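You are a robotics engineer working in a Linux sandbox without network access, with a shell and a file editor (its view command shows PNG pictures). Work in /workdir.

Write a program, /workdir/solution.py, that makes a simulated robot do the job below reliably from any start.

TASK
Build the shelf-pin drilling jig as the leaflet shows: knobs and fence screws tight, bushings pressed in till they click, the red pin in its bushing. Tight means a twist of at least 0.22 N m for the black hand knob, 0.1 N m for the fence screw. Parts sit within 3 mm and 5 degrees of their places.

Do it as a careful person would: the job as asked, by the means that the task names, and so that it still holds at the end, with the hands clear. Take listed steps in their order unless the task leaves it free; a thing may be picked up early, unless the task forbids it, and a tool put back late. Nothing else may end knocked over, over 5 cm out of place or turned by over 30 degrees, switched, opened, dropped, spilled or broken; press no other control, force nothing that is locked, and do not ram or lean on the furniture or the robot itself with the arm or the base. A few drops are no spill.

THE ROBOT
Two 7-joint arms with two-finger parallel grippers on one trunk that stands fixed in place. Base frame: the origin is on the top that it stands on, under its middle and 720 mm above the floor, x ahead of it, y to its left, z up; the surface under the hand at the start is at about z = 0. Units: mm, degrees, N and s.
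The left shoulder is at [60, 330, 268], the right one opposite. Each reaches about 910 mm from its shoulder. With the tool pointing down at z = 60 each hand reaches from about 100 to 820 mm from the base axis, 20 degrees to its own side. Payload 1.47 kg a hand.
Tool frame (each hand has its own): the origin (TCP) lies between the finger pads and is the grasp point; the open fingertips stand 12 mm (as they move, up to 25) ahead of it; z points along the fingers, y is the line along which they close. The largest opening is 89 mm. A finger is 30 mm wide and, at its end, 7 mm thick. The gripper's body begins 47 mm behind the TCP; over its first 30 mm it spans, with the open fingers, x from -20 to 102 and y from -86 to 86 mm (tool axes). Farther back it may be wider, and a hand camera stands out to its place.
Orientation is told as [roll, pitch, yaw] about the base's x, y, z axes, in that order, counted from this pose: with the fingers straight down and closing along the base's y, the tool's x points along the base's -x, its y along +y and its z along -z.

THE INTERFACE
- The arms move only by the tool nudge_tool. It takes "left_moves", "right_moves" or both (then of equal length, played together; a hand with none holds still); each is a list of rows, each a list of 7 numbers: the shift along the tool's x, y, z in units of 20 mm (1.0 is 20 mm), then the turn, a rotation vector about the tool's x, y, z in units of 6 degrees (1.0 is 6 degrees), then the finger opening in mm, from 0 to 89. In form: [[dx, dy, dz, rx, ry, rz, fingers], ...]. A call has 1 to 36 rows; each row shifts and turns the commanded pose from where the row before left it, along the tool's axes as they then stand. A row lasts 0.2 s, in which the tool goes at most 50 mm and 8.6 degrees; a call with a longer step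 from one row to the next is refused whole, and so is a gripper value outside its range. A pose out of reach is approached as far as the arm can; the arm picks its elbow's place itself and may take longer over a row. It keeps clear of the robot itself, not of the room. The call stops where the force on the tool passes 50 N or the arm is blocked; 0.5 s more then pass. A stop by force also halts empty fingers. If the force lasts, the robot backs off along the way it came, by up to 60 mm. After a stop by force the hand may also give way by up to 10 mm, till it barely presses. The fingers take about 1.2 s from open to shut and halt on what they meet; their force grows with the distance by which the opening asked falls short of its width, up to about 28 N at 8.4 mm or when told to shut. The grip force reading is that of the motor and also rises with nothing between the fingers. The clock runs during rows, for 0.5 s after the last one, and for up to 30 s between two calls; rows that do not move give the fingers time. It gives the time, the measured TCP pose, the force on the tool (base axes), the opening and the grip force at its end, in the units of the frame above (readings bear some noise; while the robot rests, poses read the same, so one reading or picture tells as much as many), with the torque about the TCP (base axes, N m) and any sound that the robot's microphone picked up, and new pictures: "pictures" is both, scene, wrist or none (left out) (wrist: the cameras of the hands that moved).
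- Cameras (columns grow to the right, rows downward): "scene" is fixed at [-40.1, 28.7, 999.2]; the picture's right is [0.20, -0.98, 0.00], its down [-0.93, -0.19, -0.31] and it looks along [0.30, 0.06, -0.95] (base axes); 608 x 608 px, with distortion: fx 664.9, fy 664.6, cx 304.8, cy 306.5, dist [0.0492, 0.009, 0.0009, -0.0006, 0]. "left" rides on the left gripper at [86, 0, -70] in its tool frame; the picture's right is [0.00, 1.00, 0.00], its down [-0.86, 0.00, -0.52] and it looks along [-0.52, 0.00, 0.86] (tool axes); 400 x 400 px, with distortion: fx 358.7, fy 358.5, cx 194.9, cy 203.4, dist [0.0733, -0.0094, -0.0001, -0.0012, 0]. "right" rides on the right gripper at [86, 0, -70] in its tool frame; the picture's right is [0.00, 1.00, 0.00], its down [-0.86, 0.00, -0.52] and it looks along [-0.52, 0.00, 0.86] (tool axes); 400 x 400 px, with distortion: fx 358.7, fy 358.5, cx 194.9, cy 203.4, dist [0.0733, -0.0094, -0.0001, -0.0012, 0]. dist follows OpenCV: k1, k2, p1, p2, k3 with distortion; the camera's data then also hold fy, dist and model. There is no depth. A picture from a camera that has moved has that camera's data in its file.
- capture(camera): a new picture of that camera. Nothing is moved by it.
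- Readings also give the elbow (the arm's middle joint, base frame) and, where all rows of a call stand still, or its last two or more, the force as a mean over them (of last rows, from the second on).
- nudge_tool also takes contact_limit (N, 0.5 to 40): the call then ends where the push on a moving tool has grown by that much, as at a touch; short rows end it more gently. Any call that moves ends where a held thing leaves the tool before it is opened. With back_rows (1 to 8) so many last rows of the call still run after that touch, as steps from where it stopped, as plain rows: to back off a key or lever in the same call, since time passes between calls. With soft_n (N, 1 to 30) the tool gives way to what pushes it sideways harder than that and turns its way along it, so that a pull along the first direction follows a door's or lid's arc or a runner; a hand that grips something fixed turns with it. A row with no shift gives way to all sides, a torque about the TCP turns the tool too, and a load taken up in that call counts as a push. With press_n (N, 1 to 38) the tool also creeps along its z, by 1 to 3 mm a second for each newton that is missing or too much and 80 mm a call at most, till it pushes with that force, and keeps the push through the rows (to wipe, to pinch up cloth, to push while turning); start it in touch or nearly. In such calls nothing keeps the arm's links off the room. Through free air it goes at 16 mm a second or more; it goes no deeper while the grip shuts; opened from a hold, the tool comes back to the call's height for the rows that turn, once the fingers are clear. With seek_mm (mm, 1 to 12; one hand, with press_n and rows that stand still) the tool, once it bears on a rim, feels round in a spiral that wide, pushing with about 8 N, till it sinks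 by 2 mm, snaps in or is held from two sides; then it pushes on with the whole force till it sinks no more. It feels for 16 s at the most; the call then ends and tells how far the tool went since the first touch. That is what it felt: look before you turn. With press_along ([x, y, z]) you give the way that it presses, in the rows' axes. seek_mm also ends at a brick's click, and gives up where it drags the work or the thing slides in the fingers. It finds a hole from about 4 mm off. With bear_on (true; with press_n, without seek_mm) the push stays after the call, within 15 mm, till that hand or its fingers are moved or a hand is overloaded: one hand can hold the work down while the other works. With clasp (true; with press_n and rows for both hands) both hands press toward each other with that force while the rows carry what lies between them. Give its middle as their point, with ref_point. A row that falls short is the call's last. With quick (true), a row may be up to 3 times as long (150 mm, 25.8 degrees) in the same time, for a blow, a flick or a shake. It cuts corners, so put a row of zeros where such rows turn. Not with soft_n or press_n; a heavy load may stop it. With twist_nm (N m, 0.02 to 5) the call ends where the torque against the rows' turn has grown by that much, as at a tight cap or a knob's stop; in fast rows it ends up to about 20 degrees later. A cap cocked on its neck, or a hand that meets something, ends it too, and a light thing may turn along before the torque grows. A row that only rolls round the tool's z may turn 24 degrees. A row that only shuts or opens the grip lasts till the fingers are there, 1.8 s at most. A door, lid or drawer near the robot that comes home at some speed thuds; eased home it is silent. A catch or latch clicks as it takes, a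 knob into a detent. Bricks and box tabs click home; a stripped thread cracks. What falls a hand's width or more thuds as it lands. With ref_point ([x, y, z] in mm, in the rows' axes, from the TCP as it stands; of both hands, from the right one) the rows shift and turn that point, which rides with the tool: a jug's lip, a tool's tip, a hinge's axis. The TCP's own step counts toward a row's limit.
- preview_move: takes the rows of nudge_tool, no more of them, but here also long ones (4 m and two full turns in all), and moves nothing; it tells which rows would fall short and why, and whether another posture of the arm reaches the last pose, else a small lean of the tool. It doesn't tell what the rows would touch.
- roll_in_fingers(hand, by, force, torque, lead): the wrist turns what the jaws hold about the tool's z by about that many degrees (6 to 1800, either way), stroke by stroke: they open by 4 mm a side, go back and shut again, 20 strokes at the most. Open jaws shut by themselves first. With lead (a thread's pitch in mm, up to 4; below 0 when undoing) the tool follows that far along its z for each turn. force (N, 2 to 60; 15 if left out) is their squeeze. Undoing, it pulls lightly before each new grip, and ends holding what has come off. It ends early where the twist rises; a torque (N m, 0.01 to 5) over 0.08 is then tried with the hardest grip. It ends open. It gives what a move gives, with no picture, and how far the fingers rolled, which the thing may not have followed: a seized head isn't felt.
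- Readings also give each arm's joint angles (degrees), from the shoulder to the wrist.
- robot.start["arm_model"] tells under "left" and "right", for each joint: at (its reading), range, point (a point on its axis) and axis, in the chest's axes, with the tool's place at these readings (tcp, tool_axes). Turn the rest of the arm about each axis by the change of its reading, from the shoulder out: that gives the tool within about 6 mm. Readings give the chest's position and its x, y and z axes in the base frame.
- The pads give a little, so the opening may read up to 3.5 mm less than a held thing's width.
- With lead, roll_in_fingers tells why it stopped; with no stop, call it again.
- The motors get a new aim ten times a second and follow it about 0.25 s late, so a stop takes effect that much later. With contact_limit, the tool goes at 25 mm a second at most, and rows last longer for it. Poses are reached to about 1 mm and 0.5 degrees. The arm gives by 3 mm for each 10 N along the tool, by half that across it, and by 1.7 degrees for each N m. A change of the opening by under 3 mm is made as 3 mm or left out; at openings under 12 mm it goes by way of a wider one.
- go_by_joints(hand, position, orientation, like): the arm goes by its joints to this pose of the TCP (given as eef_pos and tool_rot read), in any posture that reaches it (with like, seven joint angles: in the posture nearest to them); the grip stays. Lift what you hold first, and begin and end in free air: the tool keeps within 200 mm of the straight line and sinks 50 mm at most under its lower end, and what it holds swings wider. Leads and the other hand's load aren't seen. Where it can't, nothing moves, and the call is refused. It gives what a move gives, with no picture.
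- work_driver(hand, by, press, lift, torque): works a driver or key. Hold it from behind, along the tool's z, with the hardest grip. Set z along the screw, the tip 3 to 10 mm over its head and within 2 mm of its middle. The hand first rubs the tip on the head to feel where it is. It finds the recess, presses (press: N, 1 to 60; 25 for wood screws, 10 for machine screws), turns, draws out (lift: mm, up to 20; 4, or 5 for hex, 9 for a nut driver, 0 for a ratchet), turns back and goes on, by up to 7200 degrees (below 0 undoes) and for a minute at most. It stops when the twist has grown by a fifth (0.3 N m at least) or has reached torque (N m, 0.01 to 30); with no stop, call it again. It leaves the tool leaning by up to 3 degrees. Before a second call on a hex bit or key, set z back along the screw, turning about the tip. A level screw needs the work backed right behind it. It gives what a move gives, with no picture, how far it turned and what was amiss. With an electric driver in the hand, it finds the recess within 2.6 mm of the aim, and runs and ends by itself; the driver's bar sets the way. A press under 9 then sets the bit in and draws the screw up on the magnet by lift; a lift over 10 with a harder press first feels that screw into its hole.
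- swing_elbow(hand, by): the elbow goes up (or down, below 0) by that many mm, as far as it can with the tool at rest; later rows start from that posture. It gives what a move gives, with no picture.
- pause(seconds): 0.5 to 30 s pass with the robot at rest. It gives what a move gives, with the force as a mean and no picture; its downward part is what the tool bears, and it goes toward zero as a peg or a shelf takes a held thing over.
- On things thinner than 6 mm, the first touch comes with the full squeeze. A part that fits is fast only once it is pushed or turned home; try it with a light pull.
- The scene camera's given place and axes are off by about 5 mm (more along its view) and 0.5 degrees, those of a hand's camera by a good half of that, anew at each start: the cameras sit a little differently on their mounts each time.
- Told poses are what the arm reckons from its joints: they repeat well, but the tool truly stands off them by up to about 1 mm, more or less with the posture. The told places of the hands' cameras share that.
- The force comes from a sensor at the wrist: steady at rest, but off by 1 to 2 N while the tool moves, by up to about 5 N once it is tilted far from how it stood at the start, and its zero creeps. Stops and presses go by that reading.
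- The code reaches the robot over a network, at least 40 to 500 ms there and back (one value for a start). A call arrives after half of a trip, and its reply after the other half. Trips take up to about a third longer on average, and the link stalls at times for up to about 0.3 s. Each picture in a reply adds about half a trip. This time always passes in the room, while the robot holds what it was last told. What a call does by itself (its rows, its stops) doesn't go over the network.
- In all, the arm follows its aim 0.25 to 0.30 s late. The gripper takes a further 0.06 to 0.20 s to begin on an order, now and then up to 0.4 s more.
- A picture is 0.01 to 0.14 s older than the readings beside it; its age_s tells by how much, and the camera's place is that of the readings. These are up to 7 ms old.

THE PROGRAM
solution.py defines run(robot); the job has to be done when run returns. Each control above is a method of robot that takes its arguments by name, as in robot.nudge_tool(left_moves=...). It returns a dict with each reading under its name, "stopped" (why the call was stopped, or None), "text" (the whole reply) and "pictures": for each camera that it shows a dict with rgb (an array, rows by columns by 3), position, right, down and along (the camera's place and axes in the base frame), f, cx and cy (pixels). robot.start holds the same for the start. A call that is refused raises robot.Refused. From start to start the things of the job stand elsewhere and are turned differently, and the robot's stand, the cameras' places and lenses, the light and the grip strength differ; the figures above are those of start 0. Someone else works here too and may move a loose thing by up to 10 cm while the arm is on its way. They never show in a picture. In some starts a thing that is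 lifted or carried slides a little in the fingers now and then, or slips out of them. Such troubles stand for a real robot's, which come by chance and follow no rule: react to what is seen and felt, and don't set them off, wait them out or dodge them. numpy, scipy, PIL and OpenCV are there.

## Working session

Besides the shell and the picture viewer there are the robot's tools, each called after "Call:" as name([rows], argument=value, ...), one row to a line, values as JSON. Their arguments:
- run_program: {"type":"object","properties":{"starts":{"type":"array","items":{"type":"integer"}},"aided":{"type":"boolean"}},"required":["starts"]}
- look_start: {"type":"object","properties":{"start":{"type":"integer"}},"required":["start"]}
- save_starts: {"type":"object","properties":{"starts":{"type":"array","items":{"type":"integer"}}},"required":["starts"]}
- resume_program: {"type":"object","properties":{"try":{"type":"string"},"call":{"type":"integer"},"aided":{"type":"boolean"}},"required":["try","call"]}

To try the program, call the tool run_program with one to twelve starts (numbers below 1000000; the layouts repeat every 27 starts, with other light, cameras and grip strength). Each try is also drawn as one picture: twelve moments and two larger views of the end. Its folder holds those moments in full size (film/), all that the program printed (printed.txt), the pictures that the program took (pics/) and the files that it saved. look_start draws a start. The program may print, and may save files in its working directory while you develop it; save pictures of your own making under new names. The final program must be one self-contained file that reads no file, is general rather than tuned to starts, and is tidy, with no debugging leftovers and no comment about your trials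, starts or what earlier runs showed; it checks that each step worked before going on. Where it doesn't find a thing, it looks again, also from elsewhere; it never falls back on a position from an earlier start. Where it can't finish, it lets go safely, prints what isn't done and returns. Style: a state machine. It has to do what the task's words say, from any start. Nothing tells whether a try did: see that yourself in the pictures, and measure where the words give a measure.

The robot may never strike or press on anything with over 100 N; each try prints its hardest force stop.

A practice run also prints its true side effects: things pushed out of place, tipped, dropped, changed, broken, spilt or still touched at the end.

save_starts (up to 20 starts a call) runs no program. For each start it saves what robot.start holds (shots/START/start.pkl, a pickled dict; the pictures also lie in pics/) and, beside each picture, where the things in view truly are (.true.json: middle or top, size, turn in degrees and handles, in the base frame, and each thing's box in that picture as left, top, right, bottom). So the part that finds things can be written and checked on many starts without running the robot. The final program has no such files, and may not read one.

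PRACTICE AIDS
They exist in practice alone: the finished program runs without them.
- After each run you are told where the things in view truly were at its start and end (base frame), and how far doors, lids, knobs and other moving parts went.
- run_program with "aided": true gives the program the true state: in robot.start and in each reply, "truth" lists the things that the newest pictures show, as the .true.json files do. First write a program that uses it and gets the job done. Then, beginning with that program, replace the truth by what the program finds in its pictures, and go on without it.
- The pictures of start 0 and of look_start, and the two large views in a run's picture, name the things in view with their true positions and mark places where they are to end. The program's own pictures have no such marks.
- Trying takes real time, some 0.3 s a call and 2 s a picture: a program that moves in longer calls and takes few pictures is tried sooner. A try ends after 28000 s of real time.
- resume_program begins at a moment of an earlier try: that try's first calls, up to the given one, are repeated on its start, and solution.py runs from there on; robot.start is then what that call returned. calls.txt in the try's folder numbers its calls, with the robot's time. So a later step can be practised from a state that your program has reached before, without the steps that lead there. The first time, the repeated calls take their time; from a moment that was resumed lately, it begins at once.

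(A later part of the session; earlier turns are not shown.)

```bash
cd /workdir && wc -l src/*.py dev.py && cat src/f_build.py
```

```text
   98 src/a_head.py
  191 src/b_view.py
   92 src/c_edges.py
   79 src/d_kinds.py
  173 src/e_hand.py
  664 src/f_build.py
   88 dev.py
 1385 total


# ---------------------------------------------------------------- the job

# Where a part belongs on the jig. rim: the height of its top as its foot meets the stud or the hole.
# mark: the outline of what receives it, with that outline's height.
Seat = namedtuple("Seat", "kind x y rim top mark")
SPACER_SEATS = [Seat(SPACER, BAR_X, y, STUD_TOP + 20, SPACER_TOP, None) for y in STUD_YS]
BAR_SEAT = Seat(BAR, BAR_X, 0, STUD_TOP + 18, BAR_TOP, None)
WASHER_SEATS = [Seat(WASHER, BAR_X, y, STUD_TOP + 2, WASHER_TOP, None) for y in STUD_YS]
KNOB_SEATS = [Seat(KNOB, BAR_X, y, STUD_TOP + 22.5, KNOB_TOP, None) for y in STUD_YS]
BUSHING_SEATS = [Seat(BUSHING, BAR_X, y, BAR_TOP + 25, BUSHING_TOP, (holes(6.2, [0]), BAR_TOP)) for y in BUSHING_YS]
PIN_SEAT = Seat(PIN, BAR_X, BUSHING_YS[-1], BUSHING_TOP + 47, PIN_TOP, (BUSHING.outlines, BUSHING_TOP))
FENCE_SEAT = Seat(FENCE, FENCE_X, 0, BASE_TOP + 20, FENCE_TOP, None)
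SCREW_SEATS = [Seat(SCREW, FENCE_X, y, FENCE_TOP + 34, LOOSE_SCREW_TOP, (holes(3.3, [0]), FENCE_TOP)) for y in SCREW_YS]

# The places, round the one aimed at, at which a part is tried on its seat.
PECKS = [np.zeros(2)] + [spot((0, 0, angle + 30 * ring), 1.2 * ring, 0) for ring in (1, 1.75) for angle in range(0, 360, 60)]
PARKS = {"left": (300, 540, HIGH), "right": (300, -540, HIGH)}
LOOKOUTS = [(330, 180), (380, 60), (280, 290), (450, 180)]
COLUMNS = [part for shoulder in SHOULDERS.values() for part in post(shoulder, 400, 75, 400)]
HALF_TURNS = np.arange(-720, 361, 180)
ATTEMPTS = 5


def plan_pushes(start, goal, tray, posts):
    """First pushes, best first, that lead a flat washer between the posts (x, y, radius) to the goal.

    Gives the end of each push, and how far to the side of the washer the shut fingers go behind it.
    """
    nodes = np.array([start, goal, *(spot(tray, x, y) for x in range(-36, 13, 6) for y in range(-63, 64, 7))])
    margins = (PARTS_TRAY.size[:2] - abs((nodes - tray[:2]) @ turn(tray[2])[:2, :2])).min(1)
    ways = nodes - nodes[:, None]
    lengths = np.linalg.norm(ways, axis=2, keepdims=True) + 1e-9
    ahead, aside = (np.einsum("ijk,ipk->ijp", axis / lengths, posts[:, :2] - nodes[:, None])
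                    for axis in (ways, ways[..., ::-1] * (-1, 1)))
    washer = np.where(ahead > 0, np.hypot(np.maximum(ahead - lengths, 0), aside) - WASHER.size[0], np.inf)
    beyond = np.maximum(0, np.maximum(-35 - ahead, ahead - lengths + 8))
    sides = (0, 4, -4, 8, -8)
    rooms = np.array([(np.minimum(washer, np.hypot(beyond, np.maximum(0, abs(aside - side) - 15))) - posts[:, 2])
                      .min(2).clip(1e-3, 6) - abs(side) / 1e5 for side in sides])
    lengths = lengths[..., 0]
    costs = np.where((lengths > 1) & (margins > 3 + lengths / 14), 1 + lengths / 200 + 3 / rooms.max(0), np.inf)
    rest = np.where(np.arange(len(nodes)) == 1, 0, np.inf)
    for _ in range(5):
        rest = np.minimum(rest, (costs + rest).min(1))
    totals = costs[0] + rest
    return [(nodes[k], sides[rooms[:, 0, k].argmax()]) for k in np.argsort(totals)[:30] if totals[k] < 30]


class Builder:
    """What is known about the bench, and the steps of the job."""

    def __init__(self, robot):
        self.robot, self.left, self.right = robot, Hand(robot, "left"), Hand(robot, "right")
        self.jig, self.seated, self.things, self.leaflet = None, [], [], []
        self.shunned, self.surveys, self.stand, self.troubles = [], 0, None, []

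    # ------------------------------------------------------------ knowing where things are

    def pose_of(self, seat):
        return np.array([*spot(self.jig, seat.x, seat.y), self.jig[2], seat.top])

    @property
    def tray(self):
        for thing in self.things:
            if thing.kind is PARTS_TRAY:
                return thing
        raise Trouble("the parts tray is not in sight")

    @property
    def pegs(self):
        return [spot(thing.pose, *peg) for thing in self.things if thing.kind is PARTS_TRAY for peg in PEGS]

    def jig_blocks(self, but=None):
        return [part for seat in self.seated if seat is not but for part in Thing(seat.kind, self.pose_of(seat)).blocks]

    def obstacles(self, but=()):
        blocks = COLUMNS + self.leaflet + [part for thing in self.things if thing not in but for part in thing.blocks]
        if self.jig is not None:
            blocks += Thing(BASE, self.jig).blocks + self.jig_blocks()
            blocks += [part for y in STUD_YS for part in post(spot(self.jig, BAR_X, y), STUD_TOP, 4, STUD_TOP)]
        return blocks + [part for peg in self.pegs for part in post(peg, PEG_TOP, PEG_RADIUS, PEG_TOP)]

    def look_from(self, hand, place, height, yaw=ALONG):
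        self.travel(hand, (*place[:2], height), yaw)
        view = hand.look()
        view.blocks += self.leaflet
        return view

    def find_jig(self):
        """Finds the base, looking from one place after another."""
        self.use(self.left, WIDE)
        for lookout in LOOKOUTS:
            view = self.look_from(self.left, lookout, HIGH)
            bases = find(BASE, [view], lookout, (170, 260))
            if bases and bases[0].score > 0.4:
                self.jig = bases[0].pose
                self.things = self.things or find(BAR, [view], spot(self.jig, 130, 0), 130, least=0.3)[:1]
                return
        raise Trouble("the base is not in sight")

    def calibrate(self, hand):
        """Learns how the camera sits from views all round the base, and the fingertips' height by touch."""
        self.use(hand, WIDE)
        middle = spot(self.jig, 30, 0)
        low, high = hand.yaw_range(middle)
        yaws = [yaw for yaw in range(90, -451, -90) if low - 5 < yaw < high + 5]
        views = [self.look_from(hand, middle, 130, yaw) for yaw in yaws]
        views += [self.look_from(hand, middle - 50 * turn(yaw)[:2, 0], 250, yaw) for yaw in yaws[::-1] if yaw % 180 == 0]
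        bars = [(BAR.outlines, thing.pose) for thing in self.things if thing.kind is BAR]
        correction, _ = fit_mount(views, [(BASE_CLOSE_UP, self.jig), *bars])
        for view in views:
            view.remount(correction)
        pose, share = fit(views, BASE_CLOSE_UP, self.jig, 10, free=(1, 1, 1, 0))
        if share < 0.7:
            raise Trouble("the views of the base do not agree")
        self.jig = pose
        hand.calibrate(views, correction)
        hand.opening = 24
        self.travel(hand, (*spot(self.jig, -23, 0), BASE_TOP + 33), ALONG)
        if not hand.slide(BASE_TOP + 18, 0.7, 2.5):
            raise Trouble("the base is not felt")
        hand.shift_readings((0, 0, hand.tcp[2] - fingertips(hand.width) - BASE_TOP))
        hand.slide(LOW, 30)

    def survey(self):
        """Looks over the bench and notes all that is not yet on the jig; each time from other places."""
        shift = spot((0, 0, 130 * self.surveys), 35 * (self.surveys > 0), 0)
        self.surveys += 1
        sights = []
        for hand, places in ((self.left, ((30, 340), (130, 340), (130, 130), (60, 130))),
                             (self.right, ((110, -190), (10, -220)))):
            self.use(hand, WIDE)
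            sights += [self.look_from(hand, spot(self.jig, *place) + shift, HIGH) for place in places]
        left, middle, right = sights[:2], sights[2:4], sights[4:]
        self.leaflet = self.leaflet or find_leaflet(sights[:4], spot(self.jig, 250, 0), (100, 160))
        for view in sights:
            view.blocks += self.leaflet + self.jig_blocks()
        self.things = [thing for thing in self.things if thing.kind in (BUSHING_TRAY, PARTS_TRAY)]
        for kind, count, views, centre, half in (
                (BUSHING_TRAY, 1, left, (30, 280), 80), (PARTS_TRAY, 1, right, (30, -280), 80),
                (BAR, 1, middle, (60, 0), (210, 160)), (FENCE, 1, middle, (60, 0), (210, 160)),
                (SPACER, 2, left + middle, (90, 170), (240, 320)), (KNOB, 2, left + middle, (90, 170), (240, 320)),
                (BUSHING, 6, left + middle, (50, 170), (200, 320)), (PIN, 1, right, (30, -250), 170),
                (WASHER, 2, right, (30, -250), 170), (SCREW, 2, right, (30, -250), 170),
                (DRIVER, 1, right, (110, -260), 150)):
            missing = count - sum(known.kind is kind for known in self.things + self.seated)
            if missing > 0:
                found = find(kind, views, spot(self.jig, *centre), half, self.pegs, 0.4)
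                self.things += [thing for thing in found if not self.is_phantom(thing)][:missing]

    def is_phantom(self, thing):
        """Whether it would reach into the base or a tray, or has turned out not to be there."""
        middle = np.array([[*thing.pose[:2], thing.pose[3] - 1]])
        solids = Thing(BASE, self.jig).blocks + [box(other.pose, other.kind.size) for other in self.things
                                                 if not other.is_round]
        return (clearance(middle, solids) < (0 if thing.is_round else 5)
                or any(kind is thing.kind and apart(place, thing.pose) < 6 for kind, place in self.shunned))

    def sight_jig(self, hand, seat):
        """Goes over the seat and measures the jig from there; gives the view."""
        for _ in range(3):
            pose = self.pose_of(seat)
            view = self.look_from(hand, pose, LOW, pose[2] + ALONG)
            blocks = self.jig_blocks() + (self.load_in(hand, view).blocks if hand.load else [])
            jig, share = fit([view], BASE_CLOSE_UP, self.jig, 5, blocks, (1, 1, 1, 0))
            if share < 0.6:
                self.refind_jig(hand)
            else:
                self.jig = jig
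                if apart(self.pose_of(seat), pose) < 4:
                    return view
        raise Trouble("the jig is not where it was")

    def refind_jig(self, hand):
        view = self.look_from(hand, spot(self.jig, 0, 60), HIGH)
        bases = find(BASE, [view], self.jig[:2], 130)
        if bases:
            self.jig = bases[0].pose

    @staticmethod
    def load_in(hand, view):
        """The held thing, where it is thought to be in this view."""
        x, y, top = view.tcp + view.tool @ hand.load.offset
        return Thing(hand.load.kind, (x, y, bearing((0, 0), -view.tool[:2, 0]) + hand.load.skew, top))

    def shows(self, view, seat):
        """Whether the view shows the part on its seat."""
        expected = Thing(seat.kind, self.pose_of(seat))
        seen = expected.measured([view], 2, self.jig_blocks(but=seat))
        return seen.share > 0.4 and apart(seen.pose, expected.pose) < 2

    # ------------------------------------------------------------ moving about

    def use(self, hand, opening=None):
        """Gets the other hand out of this one's way."""
        self.park(self.right if hand is self.left else self.left)
        if opening and not hand.load:
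            hand.opening = opening

    def park(self, hand):
        if np.linalg.norm(hand.aim - PARKS[hand.side]) > 10:
            self.travel(hand, PARKS[hand.side], ALONG)

    def travel(self, hand, place, yaw):
        """Goes up, across and down, by the first route that keeps clear of all tall things."""
        if apart(hand.aim, place) < 8 and abs(hand.yaw - yaw) < 6:
            hand.move((place, yaw))
            return
        tall = [part for part in self.obstacles() if part.origin[2] + part.high[2] > PIN_TOP + 5]
        routes = []
        for level in (LOW, HIGH):
            level = max(level, hand.aim[2], place[2])
            start, end = np.array([*hand.aim[:2], level]), np.array([*place[:2], level])
            routes.append([(start, hand.yaw), (end, yaw)])
            if self.jig is not None:
                pivot = np.array([*spot(self.jig, 30, 0), level])
                turns = np.clip((hand.yaw, yaw), *hand.yaw_range(pivot))
                routes.append([(start, hand.yaw), (pivot, turns[0]), (pivot, turns[1]), (end, yaw)])

        def room(route):
            steps = hand.line(route, 30, 15)[len(hand.line(route[:1], 30, 15)) - 1:]
            return min(15, *(clearance(hand.shape(at, angle)[::3], tall) for at, _, angle in steps))

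        route = routes[0] if room(routes[0]) >= 15 else max(routes, key=lambda route: round(room(route) / 3))
        hand.move(*route, (place, yaw))

    # ------------------------------------------------------------ taking things

    def next_thing(self, kind):
        """The thing of this kind to take next. Washers on pegs come first, then the one nearest the tray's corner."""
        choice = [thing for thing in self.things if thing.kind.size == kind.size]
        if not choice:
            raise Trouble(f"no {kind.name} is in sight")
        if kind is WASHER:
            corner = self.corner(self.right)
            choice.sort(key=lambda washer: (washer.pose[3] != PEG_TOP, apart(washer.pose, corner)))
        return choice[0]

    def hand_for(self, kind):
        """The hand that holds a thing, else the nearer one, unless its arm cannot fold so far."""
        for hand in (self.left, self.right):
            if hand.load:
                return hand
        reaches = {hand: apart(self.next_thing(kind).pose, SHOULDERS[hand.side]) for hand in (self.left, self.right)}
        swaps = sum(isinstance(trouble, OutOfReach) for trouble in self.troubles) + (min(reaches.values()) < 188)
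        return sorted(reaches, key=reaches.get)[int(swaps % 2)]

    def roomiest_yaw(self, hand, places, yaws, opening, but):
        """The yaw at which the hand has most room with its TCP at these places, and that room."""
        low, high = hand.yaw_range(places[0])
        tips = places[0][2] - fingertips(opening)
        blocks = [part for part in self.obstacles(but)
                  if part.origin[2] + part.high[2] > tips and clearance(np.array(places), [part]) < 200]
        rooms = {yaw: min(9, *(clearance(hand.shape(place, yaw, opening), blocks) for place in places))
                 for yaw in yaws if low < yaw < high}
        yaw = max(rooms, key=lambda yaw: rooms[yaw] - abs(yaw - ALONG) / 150)
        return yaw, rooms[yaw]

    def grip_pose(self, hand, thing):
        """The place of the TCP and the yaw at which the thing is to be gripped."""
        x, y, heading, top = thing.pose
        place = np.array([x, y, top - thing.kind.bite + fingertips(2 * thing.kind.size[0])])
        if not thing.is_round:
            return place, heading + ALONG
        yaws = heading + HALF_TURNS if thing.kind is LEANING_WASHER else range(-450, 91, 10)
        return place, self.roomiest_yaw(hand, [place], yaws, hand.opening, [thing])[0]

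    def examine(self, hand, kind):
        """Brings the hand over a thing of this kind and measures it from there."""
        thing = self.next_thing(kind)
        _, yaw = self.grip_pose(hand, thing)
        for _ in range(3):
            top = thing.pose[3]
            views = [self.look_from(hand, thing.pose, height, yaw) for height in (max(LOW, top + 110), top + 75)]
< truncated lines 286-362 >
... _) = self.tray.pose, PARTS_TRAY.size
        corners = [(*spot(pose, -width, -sign * length), pose[2] + 45 * sign) for sign in (1, -1)]
        return max(corners, key=lambda corner: self.corner_grip(hand, corner)[2])

    def corner_grip(self, hand, corner):
        place = np.array([*spot(corner, -4.2, 0), PARTS_TRAY.size[2] - 3.3 + fingertips(24)])
        washers = [thing for thing in self.things if thing.kind.size == WASHER.size]
        return place, *self.roomiest_yaw(hand, [place], corner[2] + HALF_TURNS, 34, [self.tray, *washers])

    def lay_flat(self, hand, place):
        """Puts down on the tray a washer that is held aslant."""
        top = PARTS_TRAY.size[2] + WASHER.size[2]
        self.travel(hand, (*place, top + 40), ALONG)
        hand.slide(top + 2 - hand.load.offset[2], 1, 1.5)
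        self.let_go(hand, 0)
        self.things.insert(0, Thing(WASHER, (*place, 0, top)))

    def push(self, hand, washer, goal):
        """Pushes a flat washer one straight stretch towards the goal, with the side of the shut fingers."""
        others = [(*thing.pose[:2], thing.kind.size[0]) for thing in self.things if thing.is_round and thing is not washer]
        posts = np.array([(*peg, PEG_RADIUS) for peg in self.pegs] + others)
        height = PARTS_TRAY.size[2] + 0.6 + fingertips(0)
        if washer.pose[3] != PARTS_TRAY.size[2] + WASHER.size[2]:
            raise Trouble("the washer lies where it cannot be picked up")
        for end, side in plan_pushes(washer.pose[:2], goal, self.tray.pose, posts):
            heading = bearing(washer.pose, end)
            first, last = (np.array([*spot((*place[:2], heading), -behind, side), height])
                           for place, behind in ((washer.pose, 23), (end, 19)))
            yaw, room = self.roomiest_yaw(hand, [first, last], heading + ALONG + HALF_TURNS, 0, [washer])
            if room > 1:
                break
        else:
            raise Trouble("there is no room to push the washer")
        hand.opening = 0
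        hand.move((first + (0, 0, 50), yaw))
        hand.settle(first + (0, 0, 15), yaw)
        if hand.slide(height, 1, 2) and hand.tcp[2] > height + 1:
            raise Trouble("the fingers do not get behind the washer")
        hand.glide(hand.aim + last - hand.tcp, 2, 5)
        washer.pose[:2] = spot((*hand.tcp[:2], heading), 19, -side)
        hand.glide(np.array([*spot((*hand.aim[:2], heading), -2, 0), height + 6]), 3)
        hand.slide(height + 50, 20)

    # ------------------------------------------------------------ putting things in place

    def carry_to(self, hand, seat):
        """Brings the part over its seat, fetching it if need be; gives the pose at which it is to go down."""
        if not hand.load:
            if not Thing(seat.kind, np.zeros(4)).is_round:
                self.use(hand, 60)
                self.sight_jig(hand, seat)
            self.fetch(hand, seat.kind)
        view = self.sight_jig(hand, seat)
        self.check_load(hand)
        expected = self.load_in(hand, view)
        seen = expected.measured([view], 3)
        if seen.share > 0.5:
            shift = view.tool.T @ (*(seen.pose - expected.pose)[:2], 0)
            shift[0] *= abs(shift[0]) > 1.8
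            skew = hand.load.skew + seen.pose[2] - expected.pose[2]
            hand.load = hand.load._replace(offset=hand.load.offset + shift, skew=skew)
        pose = self.pose_of(seat)
        if seat.mark:
            outlines, height = seat.mark
            mark, share = fit([view], outlines, (*pose[:3], height), 2, expected.blocks)
            if share > 0.5 and apart(mark, pose) < 1.5:
                pose[:2] = mark[:2]
        return pose

    @staticmethod
    def insert(hand, pose, rim):
        """Feels the held thing past the rim, trying round about, and lowers it till it rests."""
        load = hand.load
        yaw = hand.yaw if Thing(load.kind, pose).is_round else pose[2] - load.skew
        offset = turn(yaw) @ DOWN @ load.offset
        height = rim + 6
        for peck in PECKS:
            hand.settle(np.array([*(pose[:2] + peck), height]) - offset, yaw)
            touched = hand.slide(max(rim - 6, pose[3] - 2) - offset[2], 0.8, 2.5)
            top = hand.tcp[2] + offset[2]
            if top < rim - 2.2:
                if top > pose[3] + 1:
                    hand.slide(pose[3] - 2 - offset[2], 3, 5 if touched else 4)
                return hand.tcp[2] + offset[2]
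            height = top + 3
            hand.slide(height - offset[2], 3)
        raise Trouble(f"the {load.kind.name} does not go in")

    def fit_part(self, seat):
        """Sets a part on its seat, and sees that it is there."""
        hand = self.hand_for(seat.kind)
        self.insert(hand, self.carry_to(hand, seat), seat.rim)
        self.let_go(hand)
        if not self.shows(self.sight_jig(hand, seat), seat):
            raise Trouble(f"the {seat.kind.name} is not on its seat")
        self.seated.append(seat)

    def press(self, hand, seat, force):
        """Presses on a seated part with the shut fingers; gives the height of its top."""
        self.use(hand)
        hand.opening = 0
        place = self.pose_of(seat)
        self.travel(hand, (*place[:2], seat.top + 14 + fingertips(0)), place[2] + ALONG)
        hand.grip(0)
        hand.slide(seat.top - 3 + fingertips(0), 1, 3)
        if force:
            hand.slide(hand.aim[2] - 18, 1, force)
        height = hand.tcp[2] - fingertips(0)
        return height

    def fit_bushing(self, seat):
        """Drops a bushing into its hole and presses it home till it clicks."""
        hand = self.left
        if seat not in self.seated:
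            hand = self.hand_for(BUSHING)
            self.insert(hand, self.carry_to(hand, seat), seat.rim)
            self.let_go(hand, 0)
            self.seated.append(seat)
        height = self.press(hand, seat, 36)
        clicked = "heard" in hand.reply
        hand.slide(LOW, 30)
        if not clicked and abs(height - seat.top) > 0.6:
            raise Trouble("the bushing did not click")

    def start_knob(self, seat):
        """Sets a knob on its stud and turns it onto the thread."""
        hand = self.hand_for(KNOB)
        pose = self.carry_to(hand, seat)
        self.insert(hand, pose + (0, 0, 0, 7.5), seat.rim)
        hand.slide(hand.aim[2] - 2.3, 1)
        hand.roll(240, 15, twist_nm=0.2)
        self.let_go(hand)
        self.seated.append(seat)

    def tighten_knob(self, seat):
        """Runs a knob down and tightens it, while the other hand holds the jig by the guide bar."""
        hand, helper = (self.left, self.right) if seat.y > 0 else (self.right, self.left)
        self.use(helper, 54)
        hold = BAR_SEAT._replace(y=-np.sign(seat.y) * 80)
        self.sight_jig(helper, hold)
        x, y, heading, _ = self.pose_of(hold)
        yaw = heading + (ALONG if helper is self.left else ALONG - 180)
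        self.travel(helper, (x, y, BAR_TOP + 35), yaw)
        helper.settle(np.array([x, y, BAR_TOP + 32]), yaw)
        if helper.slide(BAR_TOP - 14 + fingertips(36), 3, 5):
            raise Trouble("the fingers do not get round the guide bar")
        helper.grip(0)
        hand.opening = 45
        place = self.pose_of(seat)
        first = hand.yaw_range(place)[1] - 15
        view = self.look_from(hand, place, LOW, first)
        knob = Thing(KNOB, place + (0, 0, 0, 7))
        jig, share = fit([view], BASE_CLOSE_UP, self.jig, 4, self.jig_blocks() + knob.blocks, (1, 1, 1, 0))
        if share > 0.5:
            place = spot(jig, seat.x, seat.y)
        hand.settle(np.array([*place[:2], KNOB_TOP + 40]), first)
        if hand.slide(KNOB_TOP + 15, 3, 5):
            raise Trouble("the fingers do not get round the knob")
        twist = self.screw_down(hand)
        hand.slide(LOW, 20)
        helper.grip(54)
        helper.slide(LOW, 20)
        self.park(helper)
        if twist < 0.27:
            raise Trouble("the knob is not tight")
        height = self.press(hand, seat, 0)
        hand.slide(LOW, 30)
        if abs(height - KNOB_TOP) > 1.5:
            raise Trouble("the knob is not down")

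    @staticmethod
    def screw_down(hand):
        """Turns the knob stroke by stroke till it is tight; gives the greatest twist."""
        first, height, snug, greatest = hand.yaw, hand.aim[2], False, 0
        for _ in range(18):
            slack = hand.twist
            hand.grip(0)
            if abs(hand.width - 2 * KNOB.size[0]) > 2.5:
                raise Trouble("the fingers missed the knob")
            if snug:
                while greatest < KNOB_TWIST and first - hand.yaw < 2 * LOBE:
                    hand.roll(5, 5)
                    greatest = max(greatest, hand.twist - slack)
            else:
                hand.slide(height - 1, 1)
                hand.roll(5 * LOBE, twist_nm=0.1)
            snug = snug or bool(hand.reply["stopped"])
            hand.grip(45)
            if greatest > 0.27:
                break
            hand.slide(height, 2)
            hand.roll(-LOBE * np.floor((first + 10 - hand.yaw) / LOBE))
            first = hand.yaw
        return greatest

    # ------------------------------------------------------------ the driver

    def take_driver(self):
        """Takes the driver; the hole that it leaves in the stand tells where its bit is."""
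        hand = self.right
        self.fetch(hand, DRIVER)
        load = hand.load
        hole, share = fit([hand.look()], holes(4.5, [0]), (*load.origin[:2], 0, STAND_TOP), 5)
        if share < 0.5:
            hole[:2] = load.origin[:2]
        lean = (hole[:2] - load.origin[:2]) / (load.origin[2] - STAND_TOP)
        tip = (turn(load.yaw) @ DOWN).T @ (*(lean * (DRIVER.size[2] + load.offset[2])), 0) * (1, 0, 0)
        hand.load = load._replace(offset=load.offset + tip)
        self.stand = np.array([*hole[:2], load.yaw + load.skew, DRIVER_TOP])

    def drive_screw(self, seat):
        """Sets the bit on a screw and runs the driver till its clutch clicks."""
        hand = self.right
        self.check_load(hand)
        pose = self.pose_of(seat)
        yaw = pose[2] + ALONG
        view = self.look_from(hand, pose, HIGH - 20, yaw)
        blocks = self.load_in(hand, view).blocks
        jig, share = fit([view], BASE_CLOSE_UP, self.jig, 6, self.jig_blocks() + blocks, (1, 1, 1, 0))
        if share < 0.5:
            raise Trouble("the jig is not where it was")
        self.jig = jig
        pose = self.pose_of(seat)
        tip = turn(yaw) @ DOWN @ (hand.load.offset + (0, 0, DRIVER.size[2]))
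        for peck in PECKS[:7]:
            hand.settle(np.array([*(pose[:2] + 2.5 * peck), LOOSE_SCREW_TOP + 12]) - tip, yaw)
            hand.slide(FENCE_TOP - 3 - tip[2], 1, 3)
            hand.slide(hand.aim[2] + 7, 3)
            hand.note(self.robot.work_driver(hand=hand.side, by=3600, press=12, lift=4, torque=0.3), lost=True)
            done = "heard" in hand.reply and hand.tcp[2] + tip[2] < SCREW_TOP - 1
            hand.slide(hand.aim[2] + 20, 4)
            if done:
                return
        raise Trouble("the screw is not tight")

    def stow_driver(self):
        hand = self.right
        self.check_load(hand)
        self.travel(hand, (*self.stand[:2], HIGH - 20), hand.load.yaw)
        top = self.insert(hand, self.stand, STAND_TOP + DRIVER.size[2])
        if top > DRIVER_TOP + 25:
            raise Trouble("the driver does not go into its stand")
        self.let_go(hand, HIGH)
        self.things.append(Thing(DRIVER, self.stand))

    # ------------------------------------------------------------ the state machine

    def clear_hands(self):
        for hand in (self.right, self.left):
            self.park(hand)

    def free_hands(self):
        """Lifts the hands off the work; one that has a load keeps it."""
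        for hand in (self.left, self.right):
            if not hand.load and hand.aim[2] < LOW - 5:
                hand.grip(min(WIDE, hand.width + 10))
            if hand.aim[2] < LOW - 5:
                hand.slide(LOW, 10)

    def recover(self):
        """Frees the hands and, unless one of them has a load, looks round anew."""
        self.free_hands()
        if self.surveys and not (self.left.load or self.right.load):
            self.survey()

    def give_up(self):
        """Puts down what is held where it came from, and clears the hands."""
        self.free_hands()
        for hand in (self.left, self.right):
            if hand.load:
                self.travel(hand, (*hand.load.origin[:2], hand.load.origin[2] + 90), hand.load.yaw)
                hand.slide(hand.load.origin[2] - 2, 2, 4)
                self.let_go(hand)
        self.clear_hands()

    def states(self):
        """The states of the job in the leaflet's order, each with its action."""
        left, right = self.left, self.right
        states = {"clear the hands": self.clear_hands, "find the jig": self.find_jig,
                  "calibrate the left hand": partial(self.calibrate, left),
                  "calibrate the right hand": partial(self.calibrate, right), "survey the bench": self.survey}
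        for name, action, seats in (
                ("fit spacer", self.fit_part, SPACER_SEATS), ("fit guide bar", self.fit_part, [BAR_SEAT]),
                ("fit washer", self.fit_part, WASHER_SEATS), ("start knob", self.start_knob, KNOB_SEATS),
                ("tighten knob", self.tighten_knob, KNOB_SEATS[::-1]),
                ("press in bushing", self.fit_bushing, BUSHING_SEATS), ("fit pin", self.fit_part, [PIN_SEAT]),
                ("fit fence", self.fit_part, [FENCE_SEAT]), ("set screw", self.fit_part, SCREW_SEATS)):
            states.update({f"{name} {number}": partial(action, seat) for number, seat in enumerate(seats, 1)})
        states["take the driver"] = self.take_driver
        states.update({f"drive screw {n}": partial(self.drive_screw, seat) for n, seat in enumerate(SCREW_SEATS, 1)})
        return {**states, "put the driver back": self.stow_driver, "withdraw": self.clear_hands}


def run(robot):
    """Goes from state to state; a state that fails leads to "recover" and back, or to "give up"."""
    builder = Builder(robot)
    actions = builder.states()
    pending = list(actions)
    actions.update({"recover": builder.recover, "give up": builder.give_up})
    state = pending[0]
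    while state != "end":
        try:
            actions[state]()
        except (Trouble, robot.Refused) as trouble:
            print(f"{state}: {trouble}")
            builder.troubles.append(trouble)
            state = "end" if state == "give up" else "recover" if len(builder.troubles) < ATTEMPTS else "give up"
            continue
        if state == pending[0]:
            pending, builder.troubles = pending[1:], []
        state = "end" if state == "give up" or not pending else pending[0]
    print(f'Not done: "{pending[0]}" and all that follows it.' if pending else "The jig is built.")
```

```bash
cd /workdir && cat src/a_head.py src/e_hand.py dev.py res.py tr.sh pic.sh build.sh
```

```text
"""Builds the shelf-pin drilling jig with two arms, their wrist cameras and their sense of touch.

Lengths are in mm, angles in degrees. A pose is (x, y, heading, height of the top). A thing's own y
runs along its length; on the jig, x points from the guide bar to the fence and y to the pin's end.
"""
from collections import namedtuple
from functools import cached_property, partial

import cv2
import numpy as np
from scipy.ndimage import gaussian_filter1d, maximum_filter
from scipy.spatial.transform import Rotation

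# The measures of the kit, on the jig and on the trays.
BAR_X, FENCE_X = -22, 25
STUD_YS, SCREW_YS, BUSHING_YS = (-125, 125), (70, -70), (-80, -48, -16, 16, 48, 80)
BASE_TOP, STUD_TOP, SPACER_TOP, BAR_TOP, WASHER_TOP, KNOB_TOP = 18, 74, 38, 56, 58, 80.5
BUSHING_TOP, PIN_TOP, FENCE_TOP, LOOSE_SCREW_TOP, SCREW_TOP = 65, 82, 34, 44, 38.3
PEGS, PEG_RADIUS, PEG_TOP = [(-26, 30), (-26, -30)], 7, 30
STAND_TOP, DRIVER_TOP = 70, 226
LEAFLET_HALF, LEAFLET_LENGTH, LEAFLET_LEAN = 210, 300, 26
LOBE, THREAD_PITCH, KNOB_TWIST = 360 / 7, 1.25, 0.34


class Trouble(Exception):
    """A step did not work."""


class OutOfReach(Trouble):
    """An arm fell short of its aim."""


def turn(angle, axis="z"):
    return Rotation.from_euler(axis, angle, degrees=True).as_matrix()


def spot(pose, x, y):
    """Where the point (x, y) of a thing with this pose lies."""
    return np.asarray(pose[:2], float) + turn(pose[2])[:2, :2] @ (x, y)


def apart(one, other):
    """The level distance between two places or poses."""
    return np.hypot(one[0] - other[0], one[1] - other[1])


def bearing(start, end):
    return np.degrees(np.arctan2(end[1] - start[1], end[0] - start[0]))


def wrap(angle, period):
    return (angle + period / 2) % period - period / 2


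def ramp(value, low, high):
    return np.clip((value - low) / (high - low), 0, 1)


def robust_solve(matrix, values, prior, scale):
    """Least squares that ignores outliers; gives the solution and what it leaves unexplained."""
    weights = np.ones(len(values))
    for width in (4 * scale, 2 * scale, scale, scale, scale):
        weighted = matrix.T * weights
        solution = np.linalg.solve(weighted @ matrix + np.diag(prior), weighted @ values)
        rest = values - matrix @ solution
        weights = 1 / (1 + (rest / width) ** 2) ** 2
    return solution, rest


# ---------------------------------------------------------------- the space that things take up

Block = namedtuple("Block", "origin axes low high")


def box(pose, size):
    """The block of a thing with this half width, half length and height."""
    return Block(np.array([pose[0], pose[1], pose[3]]), turn(pose[2]), -np.array(size), np.array([*size[:2], 0]))


def post(place, top, radius, height):
    """Three blocks that make up an upright cylinder."""
    return [box((*place[:2], heading, top), (0.54 * radius, 0.93 * radius, height)) for heading in (0, 60, 120)]


def lattice(low, high, step):
    """Points that fill the box between two corners."""
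    lines = [np.linspace(a, b, int(abs(b - a) / step) + 2) for a, b in zip(low, high)]
    return np.stack(np.meshgrid(*lines), -1).reshape(-1, 3)


def clearance(points, blocks):
    """The least distance from the points to the blocks, below zero where they reach in."""
    least = np.inf
    for origin, axes, low, high in blocks:
        local = (points - origin) @ axes
        out = np.maximum(low - local, local - high)
        least = min(least, (np.linalg.norm(np.maximum(out, 0), axis=1) + np.minimum(out.max(1), 0)).min())
    return least


# ---------------------------------------------------------------- the hands

DOWN = np.diag([-1.0, 1.0, -1.0])
SHOULDERS = {"left": (60, 330), "right": (60, -330)}
WIDE, ALONG = 89, -90
LOW, HIGH = 160, 320

# A held thing: its kind, where the middle of its top lies in tool axes, its heading less the tool's
# yaw, and the hand's place and yaw when it took the thing.
Load = namedtuple("Load", "kind offset skew origin yaw")


def fingertips(opening):
    """How far the fingertips stand ahead of the TCP."""
    return np.interp(opening, (28, 36, 45, 60, 89), (25.2, 24.6, 23.5, 21.2, 12.3))


def hand_shape(opening):
    """Points that fill the fingers and the body of a hand, in tool axes."""
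    half, tip = opening / 2, fingertips(opening)
    finger = np.vstack([lattice((-14.5, half, tip - 17), (14.5, half + 7, tip), 4),
                        lattice((-15, half, tip - 38), (15, half + 12, tip - 17), 6),
                        lattice((-20, half, -47), (20, half + 24, tip - 38), 12),
                        lattice((-20, 0, -77), (20, half + 42, -47), 12)])
    return np.vstack([finger, finger * (1, -1, 1), lattice((20, -35, -110), (110, 35, -47), 18),
                      lattice((-45, -45, -250), (45, 45, -77), 30)])


class Hand:
    """An arm with its gripper and its camera. The tool always points down; its yaw is not wrapped."""

    def __init__(self, robot, side):
        self.robot, self.side, self.reply = robot, side, robot.start
        self.correction, self.bias, self.lens_to_tcp = np.zeros(6), np.zeros(3), None
        self.aim, self.axes, self.load = self.tcp, self.tool, None
        self.opening = min(WIDE, float(self.width))
        wrist = self.reading("joint angles")[6] * (1 if side == "left" else -1)
        near = bearing(SHOULDERS[side], self.aim) - 180 + wrist
        self.yaw = near + wrap(self.reading("tool_rot")[2] - near, 360)

    def reading(self, name):
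        return np.array(self.reply[f"{self.side}_{name}"], float)

    @property
    def tcp(self):
        return self.reading("eef_pos") - self.bias

    @property
    def tool(self):
        return Rotation.from_euler("xyz", self.reading("tool_rot"), degrees=True).as_matrix() @ DOWN

    @property
    def width(self):
        return self.reading("gripper_width")

    @property
    def twist(self):
        return self.reading("wrist_torque")[2]

    def yaw_range(self, place):
        """The yaws that the wrist allows over this place."""
        azimuth = bearing(SHOULDERS[self.side], place)
        return azimuth - 345, azimuth - 12

    def shape(self, place, yaw, opening=None):
        """Points that fill the hand and its load with the TCP at this place."""
        points = hand_shape(self.width if opening is None else opening)
        if self.load:
            x, y, height = self.load.kind.size
            own = lattice((-x, -y, -height), (x, y, 0), 20) @ (DOWN @ turn(self.load.skew)).T
            points = np.vstack([points, self.load.offset + own])
        return place + points @ (turn(yaw) @ DOWN).T

    def note(self, reply, lost=False):
        """Takes in a reply, and draws the pose that is thought commanded towards the measured one."""
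        self.reply = reply
        lost = lost or np.linalg.norm(self.tcp - self.aim) > 3
        if lost or np.linalg.norm(self.reading("contact_force")) < 2.5:
            trust = 1 if lost else 0.5
            error = Rotation.from_matrix(self.tool @ self.axes.T).as_rotvec()
            self.aim = self.aim + trust * (self.tcp - self.aim)
            self.axes = Rotation.from_rotvec(trust * error).as_matrix() @ self.axes
        self.yaw += wrap(bearing((0, 0), -self.axes[:2, 0]) - self.yaw, 360)

    def play(self, path, **options):
        """Runs a list of (place, tool axes, yaw) as rows; tells whether the robot stopped it."""
        for first in range(0, len(path), 36):
            rows = []
            for place, axes, self.yaw in path[first:first + 36]:
                shift = self.axes.T @ (place - self.aim) / 20
                spin = Rotation.from_matrix(self.axes.T @ axes).as_rotvec(degrees=True) / 6
                rows.append([float(value) for value in (*shift, *spin, self.opening)])
                self.aim, self.axes = place, axes
            self.reply = self.robot.nudge_tool(**{f"{self.side}_moves": rows}, **options)
            if self.reply["stopped"]:
                break
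        self.note(self.reply, lost=bool(self.reply["stopped"]))
        return bool(self.reply["stopped"])

    def line(self, waypoints, step, spin=8):
        """The path through a list of (place, yaw), in short enough rows."""
        path, start, yaw = [], self.aim, self.yaw
        for end, end_yaw in waypoints:
            count = int(np.ceil(max(np.linalg.norm(end - start) / step, abs(end_yaw - yaw) / spin, 1)))
            places, yaws = np.linspace(start, end, count + 1)[1:], np.linspace(yaw, end_yaw, count + 1)[1:]
            path += [(place, turn(angle) @ DOWN, angle) for place, angle in zip(places, yaws)]
            start, yaw = np.array(end, float), end_yaw
        return path

    def follow(self, path, **options):
        """Plays a path and checks that the arm got to its end, unless the robot stopped it; tells whether it did."""
        stopped = self.play(path, **options)
        if not stopped and np.linalg.norm(self.tcp - path[-1][0]) > 6:
            raise OutOfReach(f"the {self.side} hand did not get to its place")
        return stopped

    def move(self, *waypoints, step=40):
        """Goes through free air by a list of (place, yaw)."""
        path = self.line([(np.array(place, float), yaw) for place, yaw in waypoints], step)
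        if self.follow(path + path[-1:]):
            raise Trouble(f"the {self.side} hand was stopped on its way")

    def settle(self, place, yaw):
        """Goes a short way, and corrects till the hand is measured to be there."""
        place = np.array(place, float)
        self.move((place, yaw), step=15)
        for _ in range(3):
            shift, error = place - self.tcp, Rotation.from_matrix(turn(yaw) @ DOWN @ self.tool.T).as_rotvec()
            if np.linalg.norm(shift * (1, 1, 0.5)) < 0.5 and np.degrees(np.linalg.norm(error)) < 0.5:
                break
            self.play([(self.aim + 0.6 * shift, Rotation.from_rotvec(0.6 * error).as_matrix() @ self.axes, self.yaw)])

    def glide(self, place, step, limit=None):
        """Goes straight to a place without turning; tells whether a touch of `limit` newtons ended that."""
        places = np.linspace(self.aim, place, int(np.linalg.norm(place - self.aim) / step) + 2)[1:]
        path = [(place, self.axes, self.yaw) for place in places]
        return self.follow(path, **({"contact_limit": limit} if limit else {}))

    def slide(self, height, step, limit=None):
        """Glides up or down."""
        return self.glide(np.array([*self.aim[:2], height]), step, limit)

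    def roll(self, angle, spin=23, **options):
        """Turns clockwise, seen from above; tells whether the robot stopped that."""
        angles = np.linspace(0, angle, int(abs(angle) / spin) + 2)[1:]
        return self.play([(self.aim, self.axes @ turn(part), self.yaw - part) for part in angles], **options)

    def grip(self, opening):
        self.opening = opening
        self.play([(self.aim, self.axes, self.yaw)])

    def look(self):
        picture = self.robot.capture(camera=self.side)["pictures"][self.side]
        tcp, half, tip = self.tcp, self.width / 2, fingertips(self.width)
        if self.lens_to_tcp is not None:
            tcp[:2] = (picture["position"] + camera_axes(picture) @ self.lens_to_tcp)[:2]
        margin = 7 if self.lens_to_tcp is None else 1.5
        fingers = [Block(tcp, self.tool, np.array([-15, low, -60]) - margin, np.array([15, high, tip]) + margin)
                   for low, high in ((half, half + 40), (-half - 40, -half))]
        return View(picture, self.correction, tcp, self.tool, fingers)

    def calibrate(self, views, correction):
        """Takes the camera's correction, and ties the pose readings to the camera's poses in these views."""
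        matrix = np.vstack([np.c_[np.eye(3, 2), camera_axes(view.picture)] for view in views])
        gaps = np.concatenate([view.tcp - view.picture["position"] for view in views])
        solution = np.linalg.lstsq(matrix, gaps, rcond=None)[0]
        self.correction, self.lens_to_tcp = correction, solution[2:]
        self.shift_readings((*solution[:2], 0))

    def shift_readings(self, excess):
        self.bias, self.aim = self.bias + excess, self.aim - excess


# ======== development wrapper
import pickle as _pk, time as _time, traceback as _tb
_run=run
def run(robot):
    f=open('trace.txt','w'); G=globals(); S={'n':0,'t':0,'pic':0,'T':{}}; views=[]
    def log(*a): print(*a,file=f,flush=True)
    def fm(a,d=1): return '['+' '.join(f'{x:.{d}f}' for x in np.ravel(a))+']'
    def truth(r):
        for t in r.get('truth',[]):
            key=(t['name'],tuple(t['centre']),t.get('tilt'))
            if key not in S['T']: S['T'][key]=1; log('      T',t['name'],t['centre'],t.get('yaw'),t.get('tilt'))
    class P:
        start=robot.start; Refused=robot.Refused
        def __getattr__(s,name):
            def call(**kw):
                r=getattr(robot,name)(**kw); S['n']+=1
                if name=='capture': S['pic']+=1; truth(r); return r
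                h='left' if 'left_moves' in kw else 'right' if 'right_moves' in kw else kw.get('hand'); S['t']=r['time_s']
                import sys; fr=sys._getframe(1); names=[]
                while fr and len(names)<3:
                    if fr.f_code.co_name not in('play','w','<lambda>','<listcomp>'): names.append(fr.f_code.co_name)
                    fr=fr.f_back
                log(f"#{S['n']} {r['time_s']:.0f} {h[0]} {names[1]}.{names[0]}",fm(r[h+'_eef_pos']),fm(r[h+'_tool_rot']),'F'+fm(r[h+'_contact_force']),'Tz%.2f'%r[h+'_wrist_torque'][2],'w',r[h+'_gripper_width'],('STOP '+r['stopped'][:150]) if r['stopped'] else '',r.get('heard',''))
                if name=='work_driver': log(r['text'][r['text'].find('chest axes'):])
                return r
            return call
    _look=Hand.look
    def look(h):
        v=_look(h); v.n=S['pic']; views.append(dict(n=v.n,call=S['n'],side=h.side,cor=h.correction,tcp=v.tcp,tool=v.tool,blocks=[tuple(b) for b in v.blocks],width=float(h.width),state=S.get('state'),load=h.load and (h.load.kind.name,h.load.offset,h.load.skew)))
        log('   look',v.n); return v
    Hand.look=look
    _fit=G['fit']
    def fit(vs,outlines,pose,*a,**k):
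        p,q=_fit(vs,outlines,pose,*a,**k)
        import sys; fr=sys._getframe(1); n=fr.f_code.co_name
        if n=='measured': n=fr.f_locals['self'].kind.name+'/'+fr.f_back.f_code.co_name
        if not n.endswith(('find','<listcomp>','leaning_washer')): log('   fit',n,[v.n for v in vs],fm(p,2),'d',fm(p[:3]-np.array(pose[:3]),2),'%.2f'%q)
        return p,q
    G['fit']=fit
    _find=G['find']
    def find(kind,vs,*a,**k):
        T=_find(kind,vs,*a,**k); log('   find',kind.name,[v.n for v in vs],*['%s%s %.2f*%.2f'%(fm(t.pose),'L' if t.kind is LEANING_WASHER else '',t.share,t.score) for t in T[:8]]); return T
    G['find']=find
    _cal=Hand.calibrate
    def cal(h,vs,c): _cal(h,vs,c); log('   cal',fm(c[:3]),fm(np.degrees(c[3:])),fm(h.bias,2),fm(h.lens_to_tcp,2))
    Hand.calibrate=cal
    import io as _io, base64 as _b64
    names={}
    for k,v in list(G.items()):
        if isinstance(v,(Kind,Seat)) or (isinstance(v,type) and k in ('Thing','Hand','Load','Block','Trouble','OutOfReach','Seat')): names[k]=v
        elif k.endswith('_SEATS'): names.update({f'{k}{i}':x for i,x in enumerate(v)})
    ids={id(v):k for k,v in names.items()}
    class Pk(_pk.Pickler):
        def persistent_id(s,o): return 'robot' if isinstance(o,P) else ids.get(id(o))
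    class Up(_pk.Unpickler):
        def persistent_load(s,k): return S['P'] if k=='robot' else names[k]
    def save(b,name):
        if b.troubles: return
        for h in (b.left,b.right): h.reply={k:v for k,v in h.reply.items() if k not in ('pictures','truth','arm_model')}
        o=_io.BytesIO(); Pk(o).dump(b.__dict__); saved[name]=(S['n'],_b64.b64encode(o.getvalue()).decode()); _pk.dump(saved,open('states.pkl','wb'))
    saved={}
    if RESUME:
        S['n']=RESUME[1]; _init=Builder.__init__
        def init(b,r): _init(b,r); b.__dict__.update(Up(_io.BytesIO(_b64.b64decode(RESUME[2]))).load())
        Builder.__init__=init
    _states=Builder.states
    def states(b):
        A=_states(b); S['b']=b
        if RESUME: K=list(A); A={k:A[k] for k in K[K.index(RESUME[0]):]}
        def wrapd(name,fn):
            def w():
                log('==',name,'call',S['n'],'t',S['t']); S['state']=name
                save(b,name)
                if name==STOP_AT: raise SystemExit
                try: fn()
                except Exception as e: log('!!',name,repr(e)); raise
            return w
        return {k:wrapd(k,v) for k,v in A.items()}
    Builder.states=states
    truth(robot.start); t0=_time.process_time()
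    S['P']=P()
    try: _run(S['P'])
    except SystemExit: pass
    except Exception: log(_tb.format_exc()); print(_tb.format_exc()[-600:])
    _pk.dump(views,open('views.pkl','wb')); print('calls',S['n'],'t',S['t'],'cpu %.0f'%(_time.process_time()-t0))
STOP_AT=None; RESUME=None
import sys,pickle,os
# res.py run "state" ["stop state"]
os.system('/workdir/build.sh'); n,b=pickle.load(open(f'/workdir/runs/{sys.argv[1]}/states.pkl','rb'))[sys.argv[2]]
open('/workdir/solution.py','a').write(f"\nRESUME=({sys.argv[2]!r},{n},{b!r})\nSTOP_AT={(sys.argv[3] if len(sys.argv)>3 else None)!r}\n"); print('call',n)
#!/bin/bash
# tr.sh run from to  : compact trace
sed -n "/== $2/,/== ${3:-zzzz}/p" /workdir/runs/$1/trace.txt | grep -v "${4:-settle\|travel.move\|^   look}" | sed 's/STOP stopped in row/STOP/; s/(.* hand): the force on the tool changed.*/touch/; s/-0.0 /0 /g; s/ 0.0 / 0 /g; s/\[0.0 /[0 /g; s/ Tz-\?0.0[01]//' | cut -c1-150
#!/bin/bash
# pic.sh run cols scale n1 n2 ... -> montage of the looks with these numbers
r=$1; c=$2; s=$3; shift 3; F=()
for n in "$@"; do F+=("runs/$r/pics/$(ls runs/$r/pics | grep png | grep -v '^000' | sort -n | sed -n ${n}p)"); done
echo ${F[@]} | sed 's/runs[^ ]*pics.//g'; python montr.py m1.png $c $s "${F[@]}"
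#!/bin/bash
cd /workdir; cat src/a_head.py src/b_view.py src/c_edges.py src/d_kinds.py src/e_hand.py src/f_build.py > prog.py
if [ "$1" = final ]; then cp prog.py solution.py; else cat prog.py dev.py > solution.py; fi
python -m pyflakes prog.py 2>/dev/null; python -c "import prog"
```

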